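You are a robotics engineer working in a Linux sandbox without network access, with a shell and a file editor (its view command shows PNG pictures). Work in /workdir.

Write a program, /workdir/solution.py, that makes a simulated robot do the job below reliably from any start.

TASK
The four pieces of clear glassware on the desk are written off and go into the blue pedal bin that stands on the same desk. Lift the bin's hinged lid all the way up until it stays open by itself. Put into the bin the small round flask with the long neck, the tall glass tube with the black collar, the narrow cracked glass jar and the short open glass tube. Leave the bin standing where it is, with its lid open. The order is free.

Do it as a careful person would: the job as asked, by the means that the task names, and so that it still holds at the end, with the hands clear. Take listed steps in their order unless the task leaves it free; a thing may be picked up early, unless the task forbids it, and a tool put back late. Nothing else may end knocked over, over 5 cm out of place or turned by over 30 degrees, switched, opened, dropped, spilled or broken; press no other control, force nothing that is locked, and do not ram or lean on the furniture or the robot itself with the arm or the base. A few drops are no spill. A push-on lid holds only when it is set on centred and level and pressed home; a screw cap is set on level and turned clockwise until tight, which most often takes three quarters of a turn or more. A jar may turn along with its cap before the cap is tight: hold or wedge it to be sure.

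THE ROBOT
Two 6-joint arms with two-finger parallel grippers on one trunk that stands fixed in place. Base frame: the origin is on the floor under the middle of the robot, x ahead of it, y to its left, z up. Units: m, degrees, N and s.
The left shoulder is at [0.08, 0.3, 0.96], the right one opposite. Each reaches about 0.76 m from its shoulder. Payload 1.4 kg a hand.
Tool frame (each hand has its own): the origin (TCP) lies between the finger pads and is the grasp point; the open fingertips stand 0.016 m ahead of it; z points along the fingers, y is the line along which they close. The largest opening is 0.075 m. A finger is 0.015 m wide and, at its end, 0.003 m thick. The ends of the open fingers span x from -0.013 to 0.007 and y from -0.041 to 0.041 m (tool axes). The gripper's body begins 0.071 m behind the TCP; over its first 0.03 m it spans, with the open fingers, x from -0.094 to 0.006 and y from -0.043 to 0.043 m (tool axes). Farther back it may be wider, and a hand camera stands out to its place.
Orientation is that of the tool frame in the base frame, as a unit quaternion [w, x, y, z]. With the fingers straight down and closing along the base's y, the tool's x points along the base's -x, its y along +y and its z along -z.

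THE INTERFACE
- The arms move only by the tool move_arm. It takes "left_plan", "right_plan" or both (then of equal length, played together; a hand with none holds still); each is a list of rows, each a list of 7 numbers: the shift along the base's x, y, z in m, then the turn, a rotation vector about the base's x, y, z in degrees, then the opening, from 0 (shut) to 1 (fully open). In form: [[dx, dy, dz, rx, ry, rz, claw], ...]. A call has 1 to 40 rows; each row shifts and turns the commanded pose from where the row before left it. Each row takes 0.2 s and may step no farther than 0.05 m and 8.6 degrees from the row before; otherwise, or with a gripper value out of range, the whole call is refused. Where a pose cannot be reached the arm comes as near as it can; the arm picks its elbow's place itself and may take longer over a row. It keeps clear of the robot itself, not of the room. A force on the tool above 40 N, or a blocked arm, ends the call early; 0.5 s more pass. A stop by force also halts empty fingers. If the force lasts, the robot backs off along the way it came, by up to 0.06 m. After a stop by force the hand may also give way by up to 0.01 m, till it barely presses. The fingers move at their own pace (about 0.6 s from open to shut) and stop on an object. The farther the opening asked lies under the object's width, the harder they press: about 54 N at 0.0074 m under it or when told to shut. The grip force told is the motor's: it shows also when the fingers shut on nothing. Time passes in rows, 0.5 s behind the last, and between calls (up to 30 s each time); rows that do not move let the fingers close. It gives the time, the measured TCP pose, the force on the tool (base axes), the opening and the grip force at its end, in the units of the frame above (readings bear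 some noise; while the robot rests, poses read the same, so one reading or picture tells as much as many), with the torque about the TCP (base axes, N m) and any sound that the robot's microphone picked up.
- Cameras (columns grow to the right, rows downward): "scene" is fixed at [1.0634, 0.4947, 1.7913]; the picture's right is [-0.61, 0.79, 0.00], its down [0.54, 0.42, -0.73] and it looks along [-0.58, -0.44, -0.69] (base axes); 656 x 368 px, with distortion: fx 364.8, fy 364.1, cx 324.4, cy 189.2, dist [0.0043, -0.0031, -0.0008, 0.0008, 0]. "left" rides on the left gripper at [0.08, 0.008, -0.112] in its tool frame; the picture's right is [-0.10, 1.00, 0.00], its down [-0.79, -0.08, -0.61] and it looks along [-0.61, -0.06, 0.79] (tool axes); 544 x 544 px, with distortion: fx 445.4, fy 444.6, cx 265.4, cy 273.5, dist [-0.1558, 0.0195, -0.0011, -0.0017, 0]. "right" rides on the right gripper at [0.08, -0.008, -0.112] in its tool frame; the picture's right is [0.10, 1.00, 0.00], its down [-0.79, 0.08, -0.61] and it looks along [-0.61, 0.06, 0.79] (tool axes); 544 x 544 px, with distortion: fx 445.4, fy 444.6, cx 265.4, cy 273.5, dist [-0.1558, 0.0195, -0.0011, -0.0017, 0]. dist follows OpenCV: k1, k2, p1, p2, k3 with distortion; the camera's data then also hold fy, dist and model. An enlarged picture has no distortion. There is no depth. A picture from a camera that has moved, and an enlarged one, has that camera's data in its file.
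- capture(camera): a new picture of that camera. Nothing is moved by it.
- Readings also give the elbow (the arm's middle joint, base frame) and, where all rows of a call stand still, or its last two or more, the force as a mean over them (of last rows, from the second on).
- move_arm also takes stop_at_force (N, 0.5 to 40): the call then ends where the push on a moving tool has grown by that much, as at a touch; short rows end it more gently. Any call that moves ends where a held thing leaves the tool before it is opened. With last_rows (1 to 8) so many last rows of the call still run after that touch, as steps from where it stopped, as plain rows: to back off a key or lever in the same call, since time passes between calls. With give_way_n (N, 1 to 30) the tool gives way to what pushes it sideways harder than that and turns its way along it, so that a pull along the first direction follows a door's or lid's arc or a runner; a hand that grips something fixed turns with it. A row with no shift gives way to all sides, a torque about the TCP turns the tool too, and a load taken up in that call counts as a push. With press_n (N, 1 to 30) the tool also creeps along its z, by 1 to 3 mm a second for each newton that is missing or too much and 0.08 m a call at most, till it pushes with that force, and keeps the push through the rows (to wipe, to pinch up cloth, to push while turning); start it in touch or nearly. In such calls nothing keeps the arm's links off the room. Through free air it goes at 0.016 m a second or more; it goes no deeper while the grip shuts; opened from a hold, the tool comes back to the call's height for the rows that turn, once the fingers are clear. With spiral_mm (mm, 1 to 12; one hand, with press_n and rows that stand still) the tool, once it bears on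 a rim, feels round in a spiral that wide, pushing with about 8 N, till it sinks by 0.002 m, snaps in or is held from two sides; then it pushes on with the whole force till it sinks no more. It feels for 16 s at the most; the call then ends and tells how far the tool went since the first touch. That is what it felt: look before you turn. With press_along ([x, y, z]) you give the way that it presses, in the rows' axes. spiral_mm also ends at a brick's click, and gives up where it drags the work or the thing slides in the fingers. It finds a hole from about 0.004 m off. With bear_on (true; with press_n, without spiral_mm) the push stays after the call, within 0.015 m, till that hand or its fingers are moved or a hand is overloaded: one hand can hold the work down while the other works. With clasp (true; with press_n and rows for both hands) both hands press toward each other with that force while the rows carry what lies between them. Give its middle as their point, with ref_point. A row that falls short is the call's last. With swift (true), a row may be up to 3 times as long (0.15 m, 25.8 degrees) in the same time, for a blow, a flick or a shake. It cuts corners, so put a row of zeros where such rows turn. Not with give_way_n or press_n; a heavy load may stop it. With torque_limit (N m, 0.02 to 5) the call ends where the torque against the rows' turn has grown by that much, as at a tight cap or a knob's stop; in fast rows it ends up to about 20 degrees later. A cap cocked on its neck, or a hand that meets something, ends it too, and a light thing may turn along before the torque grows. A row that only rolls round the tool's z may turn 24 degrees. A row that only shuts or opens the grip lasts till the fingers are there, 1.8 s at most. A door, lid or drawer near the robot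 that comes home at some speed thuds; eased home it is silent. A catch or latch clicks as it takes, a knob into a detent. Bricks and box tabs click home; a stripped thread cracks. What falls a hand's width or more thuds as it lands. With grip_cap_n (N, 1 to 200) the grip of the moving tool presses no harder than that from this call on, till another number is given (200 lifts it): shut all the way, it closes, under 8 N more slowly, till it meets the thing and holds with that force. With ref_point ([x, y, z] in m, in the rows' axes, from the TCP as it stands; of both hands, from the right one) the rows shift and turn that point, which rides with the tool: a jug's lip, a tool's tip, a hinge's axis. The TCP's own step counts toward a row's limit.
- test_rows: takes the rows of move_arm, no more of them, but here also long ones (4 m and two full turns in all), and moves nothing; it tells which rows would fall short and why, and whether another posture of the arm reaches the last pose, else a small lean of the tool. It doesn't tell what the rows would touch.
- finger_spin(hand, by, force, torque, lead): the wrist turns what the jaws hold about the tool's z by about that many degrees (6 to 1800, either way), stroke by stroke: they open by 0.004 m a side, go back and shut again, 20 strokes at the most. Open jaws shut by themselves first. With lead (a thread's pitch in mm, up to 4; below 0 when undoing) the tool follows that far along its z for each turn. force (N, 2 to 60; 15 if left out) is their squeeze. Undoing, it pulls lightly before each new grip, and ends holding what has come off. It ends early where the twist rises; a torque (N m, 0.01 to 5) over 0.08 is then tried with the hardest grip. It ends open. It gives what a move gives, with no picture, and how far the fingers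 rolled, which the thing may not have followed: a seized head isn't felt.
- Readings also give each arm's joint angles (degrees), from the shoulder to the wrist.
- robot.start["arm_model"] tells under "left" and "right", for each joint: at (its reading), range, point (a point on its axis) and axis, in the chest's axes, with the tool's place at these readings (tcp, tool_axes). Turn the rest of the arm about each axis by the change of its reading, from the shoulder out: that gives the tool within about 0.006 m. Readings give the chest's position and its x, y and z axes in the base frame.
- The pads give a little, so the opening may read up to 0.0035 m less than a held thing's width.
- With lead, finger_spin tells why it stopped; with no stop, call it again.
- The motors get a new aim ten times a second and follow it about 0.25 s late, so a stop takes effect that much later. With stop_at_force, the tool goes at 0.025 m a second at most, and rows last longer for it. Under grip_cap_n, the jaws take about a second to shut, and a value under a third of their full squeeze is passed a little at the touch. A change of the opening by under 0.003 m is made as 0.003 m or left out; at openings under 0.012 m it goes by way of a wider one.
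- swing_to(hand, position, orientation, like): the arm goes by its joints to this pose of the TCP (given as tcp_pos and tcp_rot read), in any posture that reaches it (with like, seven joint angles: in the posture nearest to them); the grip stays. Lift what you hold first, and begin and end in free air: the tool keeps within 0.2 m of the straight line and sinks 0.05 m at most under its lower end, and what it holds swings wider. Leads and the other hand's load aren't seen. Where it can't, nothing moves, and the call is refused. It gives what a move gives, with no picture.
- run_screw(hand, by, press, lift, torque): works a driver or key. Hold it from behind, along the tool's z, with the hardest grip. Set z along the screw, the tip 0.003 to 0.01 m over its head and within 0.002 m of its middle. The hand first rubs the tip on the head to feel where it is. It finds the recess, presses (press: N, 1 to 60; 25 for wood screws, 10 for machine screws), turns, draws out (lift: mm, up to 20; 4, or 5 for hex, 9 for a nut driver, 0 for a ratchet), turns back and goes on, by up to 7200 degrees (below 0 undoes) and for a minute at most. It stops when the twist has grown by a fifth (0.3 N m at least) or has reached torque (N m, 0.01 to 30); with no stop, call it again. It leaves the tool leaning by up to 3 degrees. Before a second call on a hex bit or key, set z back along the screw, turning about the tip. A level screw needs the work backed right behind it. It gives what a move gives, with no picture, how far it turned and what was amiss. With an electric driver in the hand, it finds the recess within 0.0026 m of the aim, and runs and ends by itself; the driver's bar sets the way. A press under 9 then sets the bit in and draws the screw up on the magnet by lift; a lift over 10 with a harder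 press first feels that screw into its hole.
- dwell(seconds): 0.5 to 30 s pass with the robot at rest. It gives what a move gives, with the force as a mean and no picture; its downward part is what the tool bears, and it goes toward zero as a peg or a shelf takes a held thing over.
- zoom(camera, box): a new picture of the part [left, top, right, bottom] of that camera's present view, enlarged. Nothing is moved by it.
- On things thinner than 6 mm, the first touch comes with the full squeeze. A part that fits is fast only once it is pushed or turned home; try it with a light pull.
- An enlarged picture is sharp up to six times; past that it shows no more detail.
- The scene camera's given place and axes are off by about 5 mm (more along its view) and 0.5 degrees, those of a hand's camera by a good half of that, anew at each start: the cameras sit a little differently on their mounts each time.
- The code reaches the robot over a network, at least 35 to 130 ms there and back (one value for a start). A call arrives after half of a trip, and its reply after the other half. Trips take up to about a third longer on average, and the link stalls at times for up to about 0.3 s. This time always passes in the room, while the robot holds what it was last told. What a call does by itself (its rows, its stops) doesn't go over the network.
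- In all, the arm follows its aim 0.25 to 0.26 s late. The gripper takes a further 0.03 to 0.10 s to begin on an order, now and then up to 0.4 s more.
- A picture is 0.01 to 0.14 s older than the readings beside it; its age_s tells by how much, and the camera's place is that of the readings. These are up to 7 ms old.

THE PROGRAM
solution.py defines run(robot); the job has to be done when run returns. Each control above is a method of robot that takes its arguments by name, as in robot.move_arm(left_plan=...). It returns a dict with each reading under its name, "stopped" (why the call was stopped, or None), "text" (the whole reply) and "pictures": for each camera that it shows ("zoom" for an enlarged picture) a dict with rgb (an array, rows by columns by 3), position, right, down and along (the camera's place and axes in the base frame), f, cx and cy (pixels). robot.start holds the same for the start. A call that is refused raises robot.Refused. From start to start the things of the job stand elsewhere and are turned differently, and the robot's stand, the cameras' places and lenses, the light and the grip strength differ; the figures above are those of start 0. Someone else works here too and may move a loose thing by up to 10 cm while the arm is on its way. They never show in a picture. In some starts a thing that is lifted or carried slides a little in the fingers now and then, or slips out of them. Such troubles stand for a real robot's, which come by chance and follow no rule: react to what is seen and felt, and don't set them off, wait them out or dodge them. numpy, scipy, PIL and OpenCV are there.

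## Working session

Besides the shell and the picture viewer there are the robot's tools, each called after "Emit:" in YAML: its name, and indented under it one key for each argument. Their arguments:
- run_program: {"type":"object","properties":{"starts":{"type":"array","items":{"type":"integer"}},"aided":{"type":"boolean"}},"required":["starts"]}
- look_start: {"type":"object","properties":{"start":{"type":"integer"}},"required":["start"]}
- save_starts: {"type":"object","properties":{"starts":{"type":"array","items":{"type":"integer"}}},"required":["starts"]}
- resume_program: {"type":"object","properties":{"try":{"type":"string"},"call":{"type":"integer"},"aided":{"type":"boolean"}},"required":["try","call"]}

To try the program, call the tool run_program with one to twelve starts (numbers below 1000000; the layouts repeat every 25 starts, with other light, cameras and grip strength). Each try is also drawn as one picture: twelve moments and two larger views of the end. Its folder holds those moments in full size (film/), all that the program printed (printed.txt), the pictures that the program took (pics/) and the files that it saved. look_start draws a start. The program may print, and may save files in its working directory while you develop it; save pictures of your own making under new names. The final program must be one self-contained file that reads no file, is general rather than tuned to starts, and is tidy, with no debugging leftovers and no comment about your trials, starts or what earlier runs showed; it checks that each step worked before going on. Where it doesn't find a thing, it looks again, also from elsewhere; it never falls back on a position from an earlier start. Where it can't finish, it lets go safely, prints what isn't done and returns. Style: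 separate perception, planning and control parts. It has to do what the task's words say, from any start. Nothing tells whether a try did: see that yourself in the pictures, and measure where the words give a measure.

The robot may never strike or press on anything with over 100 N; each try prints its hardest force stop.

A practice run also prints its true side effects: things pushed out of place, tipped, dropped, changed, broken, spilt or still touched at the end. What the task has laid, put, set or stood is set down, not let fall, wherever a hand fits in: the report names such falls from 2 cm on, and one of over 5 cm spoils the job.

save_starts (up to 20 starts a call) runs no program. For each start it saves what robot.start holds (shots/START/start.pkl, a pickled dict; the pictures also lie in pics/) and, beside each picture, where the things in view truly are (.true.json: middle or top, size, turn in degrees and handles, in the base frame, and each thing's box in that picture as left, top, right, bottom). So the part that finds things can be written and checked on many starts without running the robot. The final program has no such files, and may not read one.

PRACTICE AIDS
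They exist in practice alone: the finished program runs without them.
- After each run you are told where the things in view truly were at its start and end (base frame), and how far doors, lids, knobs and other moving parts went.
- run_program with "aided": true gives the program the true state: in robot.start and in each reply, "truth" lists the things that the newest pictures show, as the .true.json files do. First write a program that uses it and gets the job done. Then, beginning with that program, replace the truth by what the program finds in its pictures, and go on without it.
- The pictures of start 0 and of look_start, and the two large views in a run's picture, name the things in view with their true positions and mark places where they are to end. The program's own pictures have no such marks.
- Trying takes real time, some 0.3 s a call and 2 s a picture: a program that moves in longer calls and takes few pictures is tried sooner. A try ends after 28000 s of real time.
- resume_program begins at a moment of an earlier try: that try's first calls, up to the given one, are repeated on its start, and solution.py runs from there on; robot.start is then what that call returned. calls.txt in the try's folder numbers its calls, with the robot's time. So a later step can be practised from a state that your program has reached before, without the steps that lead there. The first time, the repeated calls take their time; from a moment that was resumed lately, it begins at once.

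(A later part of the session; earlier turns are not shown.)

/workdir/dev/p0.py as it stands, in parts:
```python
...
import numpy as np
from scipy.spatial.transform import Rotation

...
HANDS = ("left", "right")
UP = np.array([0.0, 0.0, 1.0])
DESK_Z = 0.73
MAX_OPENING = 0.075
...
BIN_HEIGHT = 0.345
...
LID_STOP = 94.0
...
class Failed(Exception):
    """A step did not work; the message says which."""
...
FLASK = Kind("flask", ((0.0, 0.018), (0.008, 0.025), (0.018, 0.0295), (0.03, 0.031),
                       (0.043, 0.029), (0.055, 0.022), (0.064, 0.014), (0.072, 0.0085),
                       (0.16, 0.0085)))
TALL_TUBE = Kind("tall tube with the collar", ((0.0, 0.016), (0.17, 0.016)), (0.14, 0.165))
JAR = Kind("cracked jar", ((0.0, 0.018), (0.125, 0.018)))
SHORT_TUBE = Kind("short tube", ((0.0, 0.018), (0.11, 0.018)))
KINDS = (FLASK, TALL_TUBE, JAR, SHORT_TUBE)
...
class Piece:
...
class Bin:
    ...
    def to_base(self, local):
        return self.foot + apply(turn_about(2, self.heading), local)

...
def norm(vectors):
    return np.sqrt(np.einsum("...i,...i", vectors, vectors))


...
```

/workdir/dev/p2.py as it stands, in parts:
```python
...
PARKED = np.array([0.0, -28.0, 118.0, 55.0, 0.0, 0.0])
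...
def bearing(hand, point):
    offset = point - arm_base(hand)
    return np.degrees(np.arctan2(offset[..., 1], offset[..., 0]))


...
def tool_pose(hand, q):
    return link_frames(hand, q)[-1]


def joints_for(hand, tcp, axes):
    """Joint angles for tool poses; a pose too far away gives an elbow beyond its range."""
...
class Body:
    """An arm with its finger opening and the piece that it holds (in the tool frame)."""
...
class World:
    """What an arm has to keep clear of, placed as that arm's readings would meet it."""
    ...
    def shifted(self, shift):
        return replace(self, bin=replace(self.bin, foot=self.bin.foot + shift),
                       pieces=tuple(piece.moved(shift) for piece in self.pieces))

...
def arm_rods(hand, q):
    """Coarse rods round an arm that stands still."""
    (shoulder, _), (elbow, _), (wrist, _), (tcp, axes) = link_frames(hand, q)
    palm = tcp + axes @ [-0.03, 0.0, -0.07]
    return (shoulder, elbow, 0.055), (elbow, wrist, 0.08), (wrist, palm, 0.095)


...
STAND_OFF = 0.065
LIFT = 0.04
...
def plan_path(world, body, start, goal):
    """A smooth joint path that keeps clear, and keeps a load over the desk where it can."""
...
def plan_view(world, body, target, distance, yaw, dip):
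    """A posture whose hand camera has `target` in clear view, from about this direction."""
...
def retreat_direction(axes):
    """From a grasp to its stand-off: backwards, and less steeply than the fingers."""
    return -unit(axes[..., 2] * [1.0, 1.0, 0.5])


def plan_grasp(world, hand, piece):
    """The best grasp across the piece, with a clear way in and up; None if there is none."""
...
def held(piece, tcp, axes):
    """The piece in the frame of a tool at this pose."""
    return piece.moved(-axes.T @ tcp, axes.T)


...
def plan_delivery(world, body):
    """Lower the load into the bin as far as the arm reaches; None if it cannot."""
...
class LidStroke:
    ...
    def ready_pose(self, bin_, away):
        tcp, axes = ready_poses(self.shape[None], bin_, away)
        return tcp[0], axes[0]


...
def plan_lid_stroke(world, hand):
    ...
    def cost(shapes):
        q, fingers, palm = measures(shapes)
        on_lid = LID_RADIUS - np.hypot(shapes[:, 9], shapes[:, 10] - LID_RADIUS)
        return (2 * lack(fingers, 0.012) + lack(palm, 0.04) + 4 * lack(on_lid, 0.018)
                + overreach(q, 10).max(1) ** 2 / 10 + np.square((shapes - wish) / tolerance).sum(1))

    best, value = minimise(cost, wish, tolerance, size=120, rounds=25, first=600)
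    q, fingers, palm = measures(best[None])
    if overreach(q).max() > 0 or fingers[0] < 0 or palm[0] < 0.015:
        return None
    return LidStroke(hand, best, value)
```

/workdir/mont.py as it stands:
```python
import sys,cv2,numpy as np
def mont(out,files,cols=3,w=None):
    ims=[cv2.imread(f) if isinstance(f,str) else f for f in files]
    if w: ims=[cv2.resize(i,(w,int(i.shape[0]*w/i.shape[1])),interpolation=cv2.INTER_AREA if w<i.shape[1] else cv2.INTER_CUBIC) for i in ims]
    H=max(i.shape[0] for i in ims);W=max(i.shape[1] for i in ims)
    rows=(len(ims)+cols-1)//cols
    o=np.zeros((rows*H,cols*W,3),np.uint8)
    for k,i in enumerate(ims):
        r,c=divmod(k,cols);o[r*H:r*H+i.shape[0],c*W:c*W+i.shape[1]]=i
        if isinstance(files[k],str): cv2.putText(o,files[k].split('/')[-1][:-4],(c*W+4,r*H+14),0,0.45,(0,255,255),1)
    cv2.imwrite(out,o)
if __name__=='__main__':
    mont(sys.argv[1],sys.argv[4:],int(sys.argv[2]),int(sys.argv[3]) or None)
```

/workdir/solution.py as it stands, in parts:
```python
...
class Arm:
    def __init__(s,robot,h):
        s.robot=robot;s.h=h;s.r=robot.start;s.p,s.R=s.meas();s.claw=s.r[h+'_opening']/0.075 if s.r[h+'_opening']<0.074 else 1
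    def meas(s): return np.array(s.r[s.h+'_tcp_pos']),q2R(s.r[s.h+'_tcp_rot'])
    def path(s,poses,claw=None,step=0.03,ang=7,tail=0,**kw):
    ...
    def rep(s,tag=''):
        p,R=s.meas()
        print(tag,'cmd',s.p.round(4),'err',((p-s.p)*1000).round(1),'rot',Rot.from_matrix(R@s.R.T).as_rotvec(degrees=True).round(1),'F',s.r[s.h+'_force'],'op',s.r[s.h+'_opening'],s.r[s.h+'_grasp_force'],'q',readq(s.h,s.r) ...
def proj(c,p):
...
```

```bash
cd /workdir; sed -i 's/fingers\[0\] < 0 or palm/fingers[0] < -0.007 or palm/' dev/p2.py; cat > dev/p3.py <<'E'
# ----------------------------------------------------------------------------
# Control
# ----------------------------------------------------------------------------

FREE_STEP, NEAR_STEP, TOUCH_STEP = 0.03, 0.014, 0.008   # metres a row
GRIP_FORCE = 25.0


class Arm:
    """Sends one arm along poses and keeps track of the pose last commanded."""

    def __init__(self, robot, hand):
        self.robot, self.hand = robot, hand
        self.reading = robot.start
        self.aim = self.pose
        self.claw = min(self.opening / MAX_OPENING, 1.0)
        self.load = None

    @property
    def pose(self):
        w, x, y, z = self.reading[self.hand + "_tcp_rot"]
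        return (np.array(self.reading[self.hand + "_tcp_pos"]),
                Rotation.from_quat([x, y, z, w]).as_matrix())

    @property
    def opening(self):
        return self.reading[self.hand + "_opening"]

    @property
    def joints(self):
        return joints_for(self.hand, *self.aim)

    @property
    def body(self):
        return Body(self.hand, self.opening, self.load)

    def send(self, rows, **options):
        for first in range(0, len(rows), 40):
            plan = [[*map(float, row), float(self.claw)] for row in rows[first:first + 40]]
            self.reading = self.robot.move_arm(**{self.hand + "_plan": plan}, **options)
            if self.reading["stopped"]:
                self.aim = self.pose
                raise Failed(f"the {self.hand} arm stopped: {self.reading['stopped']}")

    def follow(self, places, turns, step):
        """Pass through these poses at `step` a row, easing in and out."""
        places = np.vstack([self.aim[0], places])
        turns = Rotation.from_matrix(np.concatenate([self.aim[1][None], turns]))
        swings = (turns[1:] * turns[:-1].inv()).as_rotvec(degrees=True)
        rows = np.maximum(norm(np.diff(places, axis=0)) / step, norm(swings) / (200 * step))
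        progress = np.concatenate([[0], np.cumsum(rows + 1e-6)])
        count = int(progress[-1]) + 3
        pace = np.minimum(np.minimum(np.arange(count), np.arange(count)[::-1]) + 1, 3)
        marks = np.concatenate([[0], np.cumsum(pace) / pace.sum()]) * progress[-1]
        places = np.column_stack([np.interp(marks, progress, column) for column in places.T])
        turns = Slerp(progress, turns)(marks)
        self.send(np.hstack([np.diff(places, axis=0),
                             (turns[1:] * turns[:-1].inv()).as_rotvec(degrees=True)]))
        self.aim = places[-1], turns[-1].as_matrix()

    def follow_joints(self, path, step):
        self.follow(*tool_pose(self.hand, path), step)
        if norm(self.pose[0] - self.aim[0]) > 0.035:
            self.aim = self.pose
            raise Failed(f"the {self.hand} arm did not arrive")

    def travel(self, world, goal):
        if np.abs(goal - self.joints).max() > 0.5:
            self.follow_joints(plan_path(world, self.body, self.joints, goal), FREE_STEP)

    def slide(self, tcp, axes=None, step=NEAR_STEP):
        self.follow(tcp[None], (self.aim[1] if axes is None else axes)[None], step)

    def settle(self, tcp, within=0.004):
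        """Make up for what the soft joints leave of a move to `tcp`."""
        for _ in range(2):
            error = tcp - self.pose[0]
            if norm(error) > within:
                self.slide(self.aim[0] + 0.8 * error * min(1, 0.015 / norm(error)), step=TOUCH_STEP)

    def set_opening(self, opening):
        self.claw = float(np.clip(opening / MAX_OPENING, 0, 1))
        self.send(np.zeros((6, 6)), grip_cap_n=GRIP_FORCE)


class Job:
    def __init__(self, robot):
        self.robot = robot
        self.eyes = Eyes(robot)
        self.arms = {hand: Arm(robot, hand) for hand in HANDS}
        self.bin = None
        self.pieces = {}
        self.binned = set()
        # From the scene camera's places to where each arm's readings meet them.
        self.offsets = {}

    def world(self, hand):
        idle = self.arms[HANDS[1 - HANDS.index(hand)]]
        world = World(self.bin, tuple(self.pieces.values()), arm_rods(idle.hand, idle.joints))
        return world.shifted(self.offsets.get(hand, np.zeros(3)))

    def unfold(self):
        """Draw both hands back from the desk and up."""
        for arm in self.arms.values():
            arm.follow_joints(np.linspace(arm.joints, PARKED, 30), FREE_STEP)

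    def park(self, hand):
        self.arms[hand].travel(self.world(hand), PARKED)

    def survey(self):
        self.bin = self.eyes.find_bin(self.bin)
        wanted = [kind for kind in KINDS if kind not in self.binned]
        self.pieces.update({p.kind: p for p in self.eyes.find_pieces(self.bin, wanted)})

    def sight_bin(self, hand):
        """Measure the bin from where this hand is now."""
        seen = self.eyes.bin_from(hand, self.arms[hand].pose[0], self.world(hand).bin)
        self.offsets[hand] = seen.foot - self.bin.foot
        return seen

    def inspect_bin(self, hand):
        arm, world = self.arms[hand], self.world(hand)
        target = world.bin.to_base(np.array([0.0, 0.0, BIN_HEIGHT]))
        arm.travel(world, plan_view(world, arm.body, target, 0.36, bearing(hand, target), 5))
        return self.sight_bin(hand)

    def open_lid(self):
        strokes = [plan_lid_stroke(self.world(hand), hand) for hand in HANDS]
        stroke = min(filter(None, strokes), key=lambda s: s.cost)
        hand, arm = stroke.hand, self.arms[stroke.hand]
        arm.set_opening(0.0)
        self.inspect_bin(hand)
        stroke = plan_lid_stroke(self.world(hand), hand)
        arm.travel(self.world(hand), joints_for(hand, *stroke.ready_pose(self.world(hand).bin, 0.06)))
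        bin_ = self.sight_bin(hand)
        arm.slide(*stroke.ready_pose(bin_, 0.025))
        bin_ = self.sight_bin(hand)
        tcp, axes = stroke.ready_pose(bin_, 0.0)
        arm.slide(tcp, axes, TOUCH_STEP)
        arm.settle(tcp)
        self.sight_bin(hand)
        marks = [0, 10, 25, 50, 75, 88, LID_STOP + 2]
        for start, end in zip(marks, marks[1:]):
            arm.follow(*stroke.pose(bin_, np.linspace(start, end, 12)), TOUCH_STEP)
            self.bin = self.eyes.find_bin(self.bin)
            print('lid', end, self.bin.lid, ((arm.pose[0] - arm.aim[0]) * 1000).round(), self.bin.foot, self.bin.heading)
        arm.slide(arm.aim[0] - 0.06 * bin_.to_base(np.array([0.5, 1.0, 0.0])) + 0.06 * bin_.foot)
        self.bin = self.eyes.find_bin(self.bin)
        self.inspect_bin(hand)
        self.park(hand)

    def choose(self):
        options = []
        for kind in self.pieces:
            for hand in HANDS:
                world = self.world(hand)
                piece = next(p for p in world.pieces if p.kind is kind)
                grasp = plan_grasp(world, hand, piece)
                if grasp:
                    options.append((grasp.cost, kind, hand))
        return min(options, key=lambda o: o[0])[1:]

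    def bin_piece(self, kind, hand):
        arm = self.arms[hand]
        if hand not in self.offsets:
            self.inspect_bin(hand)
        world = self.world(hand)
        piece = next(p for p in world.pieces if p.kind is kind)
        grasp = plan_grasp(world, hand, piece)
        arm.set_opening(MAX_OPENING)
        yaw = np.degrees(np.arctan2(grasp.axes[1, 2], grasp.axes[0, 2]))
        arm.travel(world, plan_view(world, arm.body, piece.middle, 0.31, yaw, 25))
        piece = self.eyes.piece_from(hand, arm.pose[0], piece, world)
        back = retreat_direction(grasp.axes)
        arm.travel(world, joints_for(hand, grasp.tcp(piece) + STAND_OFF * back, grasp.axes))
        piece = self.eyes.piece_from(hand, arm.pose[0], piece, world)
        arm.slide(grasp.tcp(piece) + 0.035 * back)
        piece = self.eyes.piece_from(hand, arm.pose[0], piece, world)
        arm.slide(grasp.tcp(piece), step=TOUCH_STEP)
        arm.settle(grasp.tcp(piece))
        piece = self.eyes.piece_from(hand, arm.pose[0], piece, world)
        arm.set_opening(0.0)
        print(kind.name, hand, 'grip', arm.opening, arm.reading[hand + '_grasp_force'])
        arm.load = held(piece, *arm.pose)
        del self.pieces[kind]
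        arm.slide(arm.aim[0] + LIFT * UP)
        self.eyes.piece_from(hand, arm.pose[0], piece, world)
        world = self.world(hand)
        delivery = plan_delivery(world, arm.body)
        arm.travel(world, delivery.way_in[0])
        self.eyes.piece_from(hand, arm.pose[0], piece, world)
        arm.follow_joints(delivery.way_in, NEAR_STEP)
        self.sight_bin(hand)
        arm.set_opening(arm.opening + 0.025)
        print('released', arm.reading.get('heard'), ((arm.pose[0] - arm.aim[0]) * 1000).round())
        arm.load = None
        self.binned.add(kind)
        self.park(hand)

    def run(self):
        self.unfold()
        self.survey()
        self.open_lid()
        while self.pieces:
            self.survey()
            self.bin_piece(*self.choose())


def run(robot):
    Job(robot).run()
E
sed -i 's/import Rotation$/import Rotation, Slerp/' dev/p0.py
cat > dev/truth_eyes.py <<'E'
import pickle,atexit
NAMES={'volumetric flask':FLASK,'viscometer tube':TALL_TUBE,'cracked jar':JAR,'corrosion tube':SHORT_TUBE}
class Eyes:
    def __init__(s,robot):
        s.robot=robot;s.t={};s.log=[];s.note(robot.start,'start');atexit.register(s.save)
    def save(s): pickle.dump(s.log,open('log.pkl','wb'))
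    def note(s,r,tag,**kw):
        for t in r.get('truth',[]): s.t[t['name']]=t
        s.log.append(dict(tag=tag,pics=r['pictures'],truth=dict(s.t),**kw));s.save();return r
    def _bin(s):
        t=s.t['broken glass bin'];return Bin(np.array([*t['centre'][:2],DESK_Z]),t['yaw'],s.t['broken glass bin lid']['now'])
    def _piece(s,k):
        t=s.t[[n for n in NAMES if NAMES[n] is k][0]];return Piece(k,np.array([*t['centre'][:2],DESK_Z]))
    def find_bin(s,g): s.note(s.robot.capture(camera='scene'),'scene');return s._bin()
    def find_pieces(s,b,kinds):
        if len(kinds)==4 and b.lid<5 or len(kinds)==3:
            c=s.robot.start['pictures']['scene']
            P=np.array([(x,b.foot[1]+y,z) for x in(0.45,0.78) for y in(-0.45,0.45) for z in(0.73,0.9)])-c['position']
            u=c['cx']+c['f']*(P@c['right'])/(P@c['along']);v=c['cy']+c['f']*(P@c['down'])/(P@c['along'])
            u0,u1,v0,v1=max(u.min(),0),min(u.max(),656),max(v.min(),0),min(v.max(),368)
            for a in np.linspace(u0,u1-218,int(np.ceil((u1-u0)/214))):
                for d in np.linspace(v0,v1-122,int(np.ceil((v1-v0)/118))):
                    s.note(s.robot.zoom(camera='scene',box=[int(max(a,0)),int(max(d,0)),int(max(a,0))+218,int(max(d,0))+122]),'tile')
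        return [s._piece(k) for k in kinds]
    def bin_from(s,h,tcp,g): s.note(s.robot.capture(camera=h),'bin',hand=h,tcp=tcp);return s._bin()
    def piece_from(s,h,tcp,p,w): s.note(s.robot.capture(camera=h),'piece',hand=h,tcp=tcp,kind=p.kind.name);return s._piece(p.kind)
E
cat dev/p0.py dev/truth_eyes.py dev/p2.py dev/p3.py > solution.py
```

```text
(no output)
```

Emit:
run_program:
  starts: [3]
  aided: true

```text
start 3: the program ran to its end; ended at 222 s after 118 calls; force stops 0; side effects: cracked jar was dropped, not set down; corrosion tube was dropped, not set down; cracked jar was let fall 22 cm into its place; corrosion tube was let fall 28 cm into its place; picture: runs/010_start3/film.png
truly, at the start (base frame, m): broken glass bin lid middle [0.59, -0.001, 1.093], turned to -0.0 degrees (shut 0.0, open 94.0); cracked jar middle [0.5, 0.214, 0.792], turned -137.0 degrees; broken glass bin middle [0.59, 0.0, 0.902], turned 0.0 degrees; volumetric flask middle [0.503, -0.203, 0.81], turned 109.0 degrees; corrosion tube middle [0.74, 0.316, 0.785], turned 114.0 degrees; viscometer tube middle [0.571, -0.352, 0.815], turned -51.0 degrees; broken glass bin pedal middle [0.59, -0.15, 0.769], turned to -0.0 degrees (shut 0.0, open 6.0)
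truly, at the end (base frame, m): broken glass bin lid middle [0.591, 0.15, 1.204], turned to 94.0 degrees (shut 0.0, open 94.0); cracked jar middle [0.631, 0.032, 0.771], turned -70.0 degrees; broken glass bin middle [0.591, 0.002, 0.902], turned 0.0 degrees; corrosion tube middle [0.564, -0.053, 0.787], turned -110.0 degrees; broken glass bin pedal middle [0.592, -0.148, 0.769], turned to -0.0 degrees (shut 0.0, open 6.0)
truly, parts that move: broken glass bin lid turns from 0 (shut) to 94 (open) degrees: -0 at the start, -0 to 94 on the way, 94 at the end; broken glass bin pedal turns from 0 (shut) to 6 (open) degrees: -0 at the start, -0 to -0 on the way, -0 at the end
lid 10 5.3 [  3.  -6. -18.] [0.59 0.   0.73] 0.0
lid 25 23.0 [  5. -14.  -1.] [0.592 0.001 0.73 ] 1.0
lid 50 47.8 [ 6. -5. -9.] [0.592 0.001 0.73 ] 1.0
lid 75 74.4 [ 0. -5.  2.] [0.592 0.001 0.73 ] 1.0
lid 88 87.5 [-2. -3.  5.] [0.592 0.001 0.73 ] 1.0
lid 96.0 94.0 [ 0. -7.  7.] [0.591 0.002 0.73 ] 0.0
tall tube with the collar right grip 0.0313 24.2
released thud [-3. -2.  3.]
cracked jar left grip 0.0343 21.6
released thud [-2. -1.  3.]
flask right grip 0.0154 23.3
released thud [-3. -2.  2.]
short tube left grip 0.0327 24.8
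released thud [-1.  1.  6.]
```

View /workdir/runs/010_start3/film.png

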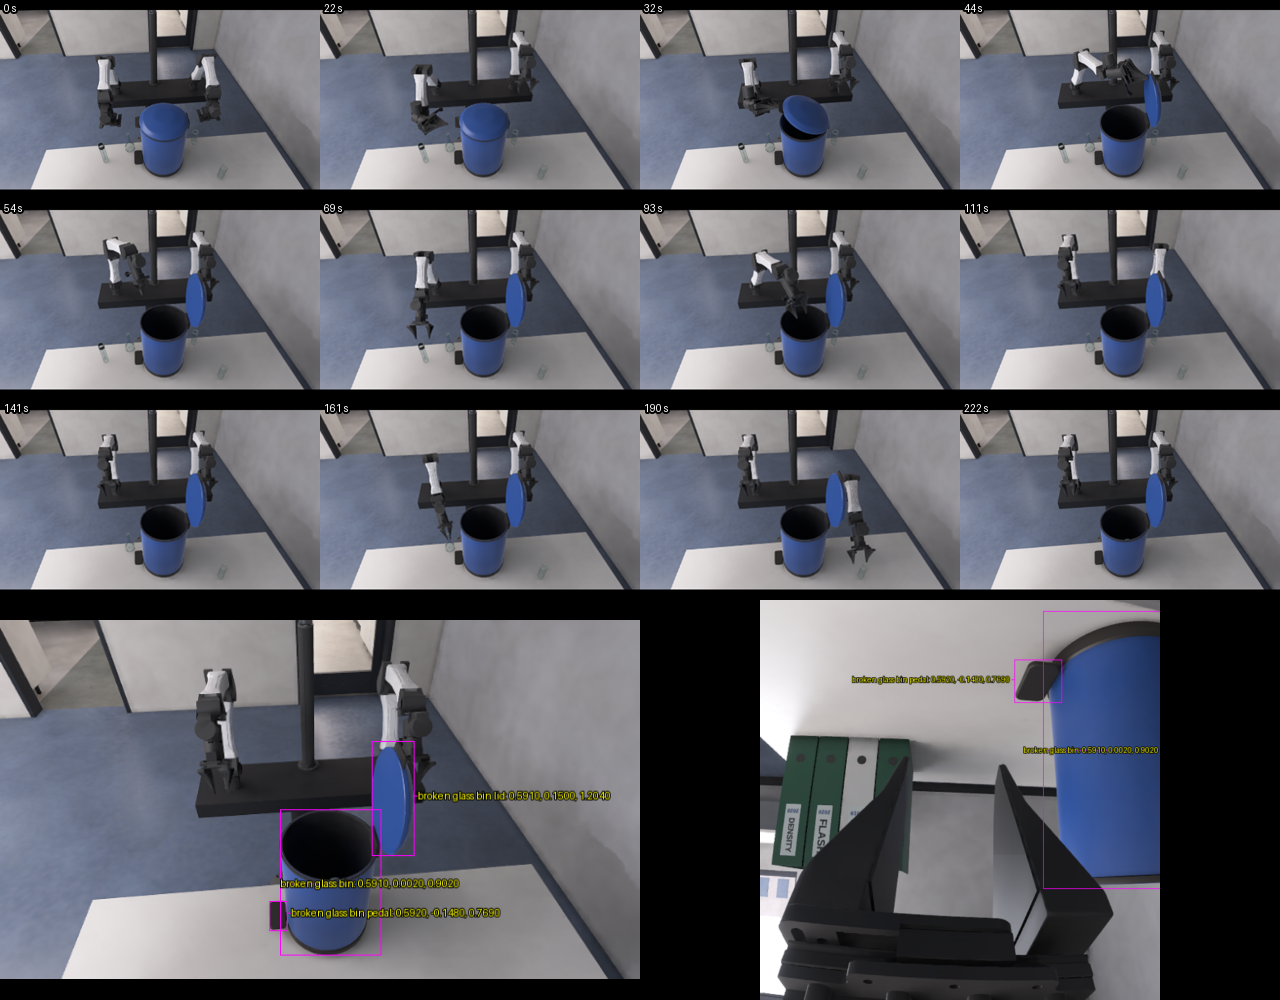

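```bash
cd /workdir; cat runs/010_start3/calls.txt | tr '\n' ';' | cut -c1-2600
```

```text
1 2.4 s move_arm;2 4.8 s move_arm;3 5.0 s capture;4 5.1 s zoom;5 5.2 s zoom;6 5.3 s zoom;7 5.4 s zoom;8 12.4 s move_arm;9 15.8 s move_arm;10 15.8 s capture;11 22.2 s move_arm;12 22.3 s capture;13 23.9 s move_arm;14 24.1 s capture;15 25.9 s move_arm;16 26.0 s capture;17 28.8 s move_arm;18 28.9 s capture;19 31.9 s move_arm;20 32.0 s capture;21 36.0 s move_arm;22 36.1 s capture;23 40.8 s move_arm;24 40.9 s capture;25 43.9 s move_arm;26 44.0 s capture;27 46.3 s move_arm;28 46.4 s capture;29 48.5 s move_arm;30 48.6 s capture;31 53.4 s move_arm;32 53.6 s capture;33 57.2 s move_arm;34 57.4 s capture;35 62.8 s move_arm;36 66.0 s move_arm;37 66.2 s capture;38 69.3 s move_arm;39 69.4 s capture;40 71.0 s move_arm;41 71.2 s capture;42 73.2 s move_arm;43 74.4 s move_arm;44 74.6 s capture;45 78.5 s move_arm;46 80.1 s move_arm;47 80.2 s capture;48 86.9 s move_arm;49 87.0 s capture;50 91.0 s move_arm;51 91.1 s capture;52 93.1 s move_arm;53 98.0 s move_arm;54 98.1 s capture;55 98.3 s zoom;56 98.4 s zoom;57 98.6 s zoom;58 98.7 s zoom;59 104.5 s move_arm;60 104.6 s capture;61 106.8 s move_arm;62 110.9 s move_arm;63 111.0 s capture;64 114.1 s move_arm;65 114.2 s capture;66 115.8 s move_arm;67 116.0 s capture;68 118.0 s move_arm;69 118.1 s capture;70 121.6 s move_arm;71 123.2 s move_arm;72 123.3 s capture;73 130.7 s move_arm;74 130.8 s capture;75 133.9 s move_arm;76 134.0 s capture;77 136.0 s move_arm;78 141.3 s move_arm;79 141.4 s capture;80 145.0 s move_arm;81 148.3 s move_arm;82 148.4 s capture;83 151.6 s move_arm;84 151.7 s capture;85 153.3 s move_arm;86 153.5 s capture;87 155.5 s move_arm;88 156.8 s move_arm;89 156.9 s capture;90 161.4 s move_arm;91 163.0 s move_arm;92 163.2 s capture;93 169.2 s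 move_arm;94 169.3 s capture;95 173.0 s move_arm;96 173.1 s capture;97 175.2 s move_arm;98 180.0 s move_arm;99 180.1 s capture;100 183.0 s move_arm;101 187.2 s move_arm;102 187.4 s capture;103 190.4 s move_arm;104 190.6 s capture;105 192.2 s move_arm;106 192.3 s capture;107 194.4 s move_arm;108 195.6 s move_arm;109 195.8 s capture;110 199.3 s move_arm;111 200.9 s move_arm;112 201.0 s capture;113 210.9 s move_arm;114 211.0 s capture;115 214.1 s move_arm;116 214.2 s capture;117 216.3 s move_arm;118 221.5 s move_arm;
```

```bash
cd /workdir; cat > dev/x.py <<'E'
def run(robot):
    j=Job(robot);robot.start['pictures']['scene']=robot.capture(camera='scene')['pictures']['scene']
    j.binned={None};j.survey();j.offsets={h:np.zeros(3) for h in HANDS}
    for k,h in ((JAR,'right'),(FLASK,'left')):
        j.bin_piece(k,h)
        print(j.eyes.log[-1]['tcp'],[ (t['name'],t['centre'],t.get('tilt'),t.get('foot_top_z')) for t in robot.capture(camera='scene')['truth'] if 'bin' not in t['name']])
E
cat dev/p0.py dev/truth_eyes.py dev/p2.py dev/p3.py dev/x.py > solution.py
```

```text
(no output)
```

Emit:
resume_program:
  try: "runs/010_start3"
  call: 33
  aided: true

```text
start 3: the program ran to its end; ended at 139 s after 44 calls; force stops 0; side effects: cracked jar was dropped, not set down; volumetric flask x1 was dropped, not set down; cracked jar was let fall 24 cm into its place; volumetric flask was let fall 15 cm into its place; picture: runs/011_start3/film.png
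truly, at the start (base frame, m): broken glass bin lid middle [0.59, -0.001, 1.093], turned to -0.0 degrees (shut 0.0, open 94.0); cracked jar middle [0.5, 0.214, 0.792], turned -137.0 degrees; broken glass bin middle [0.59, 0.0, 0.902], turned 0.0 degrees; volumetric flask middle [0.503, -0.203, 0.81], turned 109.0 degrees; corrosion tube middle [0.74, 0.316, 0.785], turned 114.0 degrees; viscometer tube middle [0.571, -0.352, 0.815], turned -51.0 degrees; broken glass bin pedal middle [0.59, -0.15, 0.769], turned to -0.0 degrees (shut 0.0, open 6.0)
truly, at the end (base frame, m): broken glass bin lid middle [0.591, 0.15, 1.204], turned to 94.0 degrees (shut 0.0, open 94.0); cracked jar middle [0.519, -0.03, 0.819], turned -140.0 degrees; broken glass bin middle [0.591, 0.002, 0.902], turned 0.0 degrees; volumetric flask middle [0.545, 0.025, 0.834], turned 107.0 degrees; corrosion tube middle [0.74, 0.316, 0.785], turned 114.0 degrees; viscometer tube middle [0.571, -0.352, 0.815], turned -51.0 degrees; broken glass bin pedal middle [0.592, -0.148, 0.769], turned to -0.0 degrees (shut 0.0, open 6.0)
truly, parts that move: broken glass bin lid turns from 0 (shut) to 94 (open) degrees: -0 at the start, -0 to 94 on the way, 94 at the end; broken glass bin pedal turns from 0 (shut) to 6 (open) degrees: -0 at the start, -0 to -0 on the way, -0 at the end
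cracked jar right grip 0.0345 22.9
released thud [-3.  1. -3.]
[ 0.5546 -0.0158  1.078 ] [('cracked jar', [0.519, -0.029, 0.819], 19, [0.753, 0.885]), ('volumetric flask', [0.503, -0.203, 0.81], 0, [0.73, 0.89]), ('corrosion tube', [0.74, 0.316, 0.785], 0, [0.73, 0.84]), ('viscometer tube', [0.571, -0.352, 0.815], 0, [0.73, 0.9])]
flask left grip 0.014 24.4
released thud [-2. -1.  3.]
[0.5509 0.0159 1.0902] [('cracked jar', [0.519, -0.03, 0.819], 19, [0.753, 0.885]), ('volumetric flask', [0.545, 0.025, 0.834], 0, [0.754, 0.914]), ('corrosion tube', [0.74, 0.316, 0.785], 0, [0.73, 0.84]), ('viscometer tube', [0.571, -0.352, 0.815], 0, [0.73, 0.9])]
```

```bash
cd /workdir; python3 -c "
import pickle
L=pickle.load(open('runs/010_start3/log.pkl','rb'));prev={}
for i,e in enumerate(L):
    for n,t in e['truth'].items():
        if 'bin' in n: continue
        k=(t['centre'],t['tilt'],t['foot_top_z'])
        if prev.get(n)!=k and t['centre'][2]!=0 and i>0 and (t['centre'][2]>0.9 or abs(t['centre'][1])<0.12): print(i,e['tag'],n,k,e.get('tcp'))
        prev[n]=k
"; python3 mont.py tmp/a.png 4 480 $(ls runs/010_start3/pics/*{left,right}.png | sort | tail -29 | awk 'NR%7==1 || NR%7==0' | head -8)
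```

```text
24 piece viscometer tube ([0.553, -0.01, 1.222], 30, [1.137, 1.307]) [ 0.5407 -0.0257  1.2612]
25 bin viscometer tube ([0.548, -0.01, 1.038], 4, [0.952, 1.125]) [ 0.5515 -0.014   1.0859]
26 scene viscometer tube ([0.622, -0.01, 0.769], 90, [0.748, 0.791]) None
37 piece cracked jar ([0.55, -0.01, 1.158], 26, [1.091, 1.225]) [ 0.5372 -0.0079  1.2138]
38 bin cracked jar ([0.551, 0.028, 1.037], 10, [0.971, 1.103]) [0.5528 0.0198 1.0902]
39 scene cracked jar ([0.624, 0.031, 0.771], 91, [0.747, 0.796]) None
39 scene viscometer tube ([0.622, -0.011, 0.769], 90, [0.748, 0.791]) None
45 piece volumetric flask ([0.537, -0.027, 1.205], 23, [1.119, 1.29]) [ 0.53   -0.0386  1.2437]
46 bin volumetric flask ([0.547, -0.017, 1.036], 1, [0.955, 1.117]) [ 0.553  -0.0186  1.0805]
47 scene cracked jar ([0.631, 0.03, 0.771], 91, [0.747, 0.796]) None
47 scene volumetric flask ([0.588, 0.057, 0.773], 99, [0.721, 0.826]) None
53 piece corrosion tube ([0.55, 0.025, 1.19], 15, [1.131, 1.248]) [0.5514 0.0203 1.2092]
54 bin corrosion tube ([0.548, 0.022, 1.072], 3, [1.016, 1.129]) [0.5534 0.0146 1.0873]
```

```bash
cd /workdir && ls -la . dev runs | head -80 && wc -l dev/*.py
```

```text
.:
total 80
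drwxr-xr-x  8 agent agent  4096 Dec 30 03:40 .
drwxr-xr-x 22 root  root   4096 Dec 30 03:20 ..
drwxr-xr-x  2 agent agent  4096 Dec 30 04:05 dev
-rw-r--r--  1 agent agent   756 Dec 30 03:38 mont.py
drwxr-xr-x  2 agent agent  4096 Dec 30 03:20 pics
drwxr-xr-x 11 agent agent  4096 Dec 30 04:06 runs
drwxr-xr-x 42 agent agent  4096 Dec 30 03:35 shots
-rw-r--r--  1 agent agent    66 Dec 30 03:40 show.sh
-rw-r--r--  1 agent agent 37605 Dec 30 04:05 solution.py
drwxr-xr-x  3 agent agent  4096 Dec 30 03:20 start0
drwxr-xr-x  2 agent agent  4096 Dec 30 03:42 tmp

dev:
total 84
drwxr-xr-x 2 agent agent  4096 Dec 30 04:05 .
drwxr-xr-x 8 agent agent  4096 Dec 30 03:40 ..
-rw-r--r-- 1 agent agent  3971 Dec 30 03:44 base.py
-rw-r--r-- 1 agent agent  1274 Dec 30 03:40 e1.py
-rw-r--r-- 1 agent agent  1388 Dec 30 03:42 e2.py
-rw-r--r-- 1 agent agent  1011 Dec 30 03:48 e3.py
-rw-r--r-- 1 agent agent  4904 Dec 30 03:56 p0.py
-rw-r--r-- 1 agent agent 21484 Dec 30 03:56 p2.py
-rw-r--r-- 1 agent agent  8936 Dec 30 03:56 p3.py
-rw-r--r-- 1 agent agent   566 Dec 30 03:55 t.py
-rw-r--r-- 1 agent agent  1553 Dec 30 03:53 tp.py
-rw-r--r-- 1 agent agent  1848 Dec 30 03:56 truth_eyes.py
-rw-r--r-- 1 agent agent   433 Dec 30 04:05 x.py

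runs:
total 44
drwxr-xr-x 11 agent agent 4096 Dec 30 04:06 .
drwxr-xr-x  8 agent agent 4096 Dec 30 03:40 ..
drwxr-xr-x  3 agent agent 4096 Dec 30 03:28 002_start1
drwxr-xr-x  4 agent agent 4096 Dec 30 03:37 004_start3
drwxr-xr-x  4 agent agent 4096 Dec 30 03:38 005_start3
drwxr-xr-x  4 agent agent 4096 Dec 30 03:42 006_start3
drwxr-xr-x  4 agent agent 4096 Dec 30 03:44 007_start3
drwxr-xr-x  4 agent agent 4096 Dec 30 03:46 008_start3
drwxr-xr-x  4 agent agent 4096 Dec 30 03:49 009_start3
drwxr-xr-x  4 agent agent 4096 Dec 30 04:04 010_start3
drwxr-xr-x  4 agent agent 4096 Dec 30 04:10 011_start3
   67 dev/base.py
   23 dev/e1.py
   20 dev/e2.py
   20 dev/e3.py
  153 dev/p0.py
  478 dev/p2.py
  210 dev/p3.py
    5 dev/t.py
   24 dev/tp.py
   26 dev/truth_eyes.py
    6 dev/x.py
 1032 total
```

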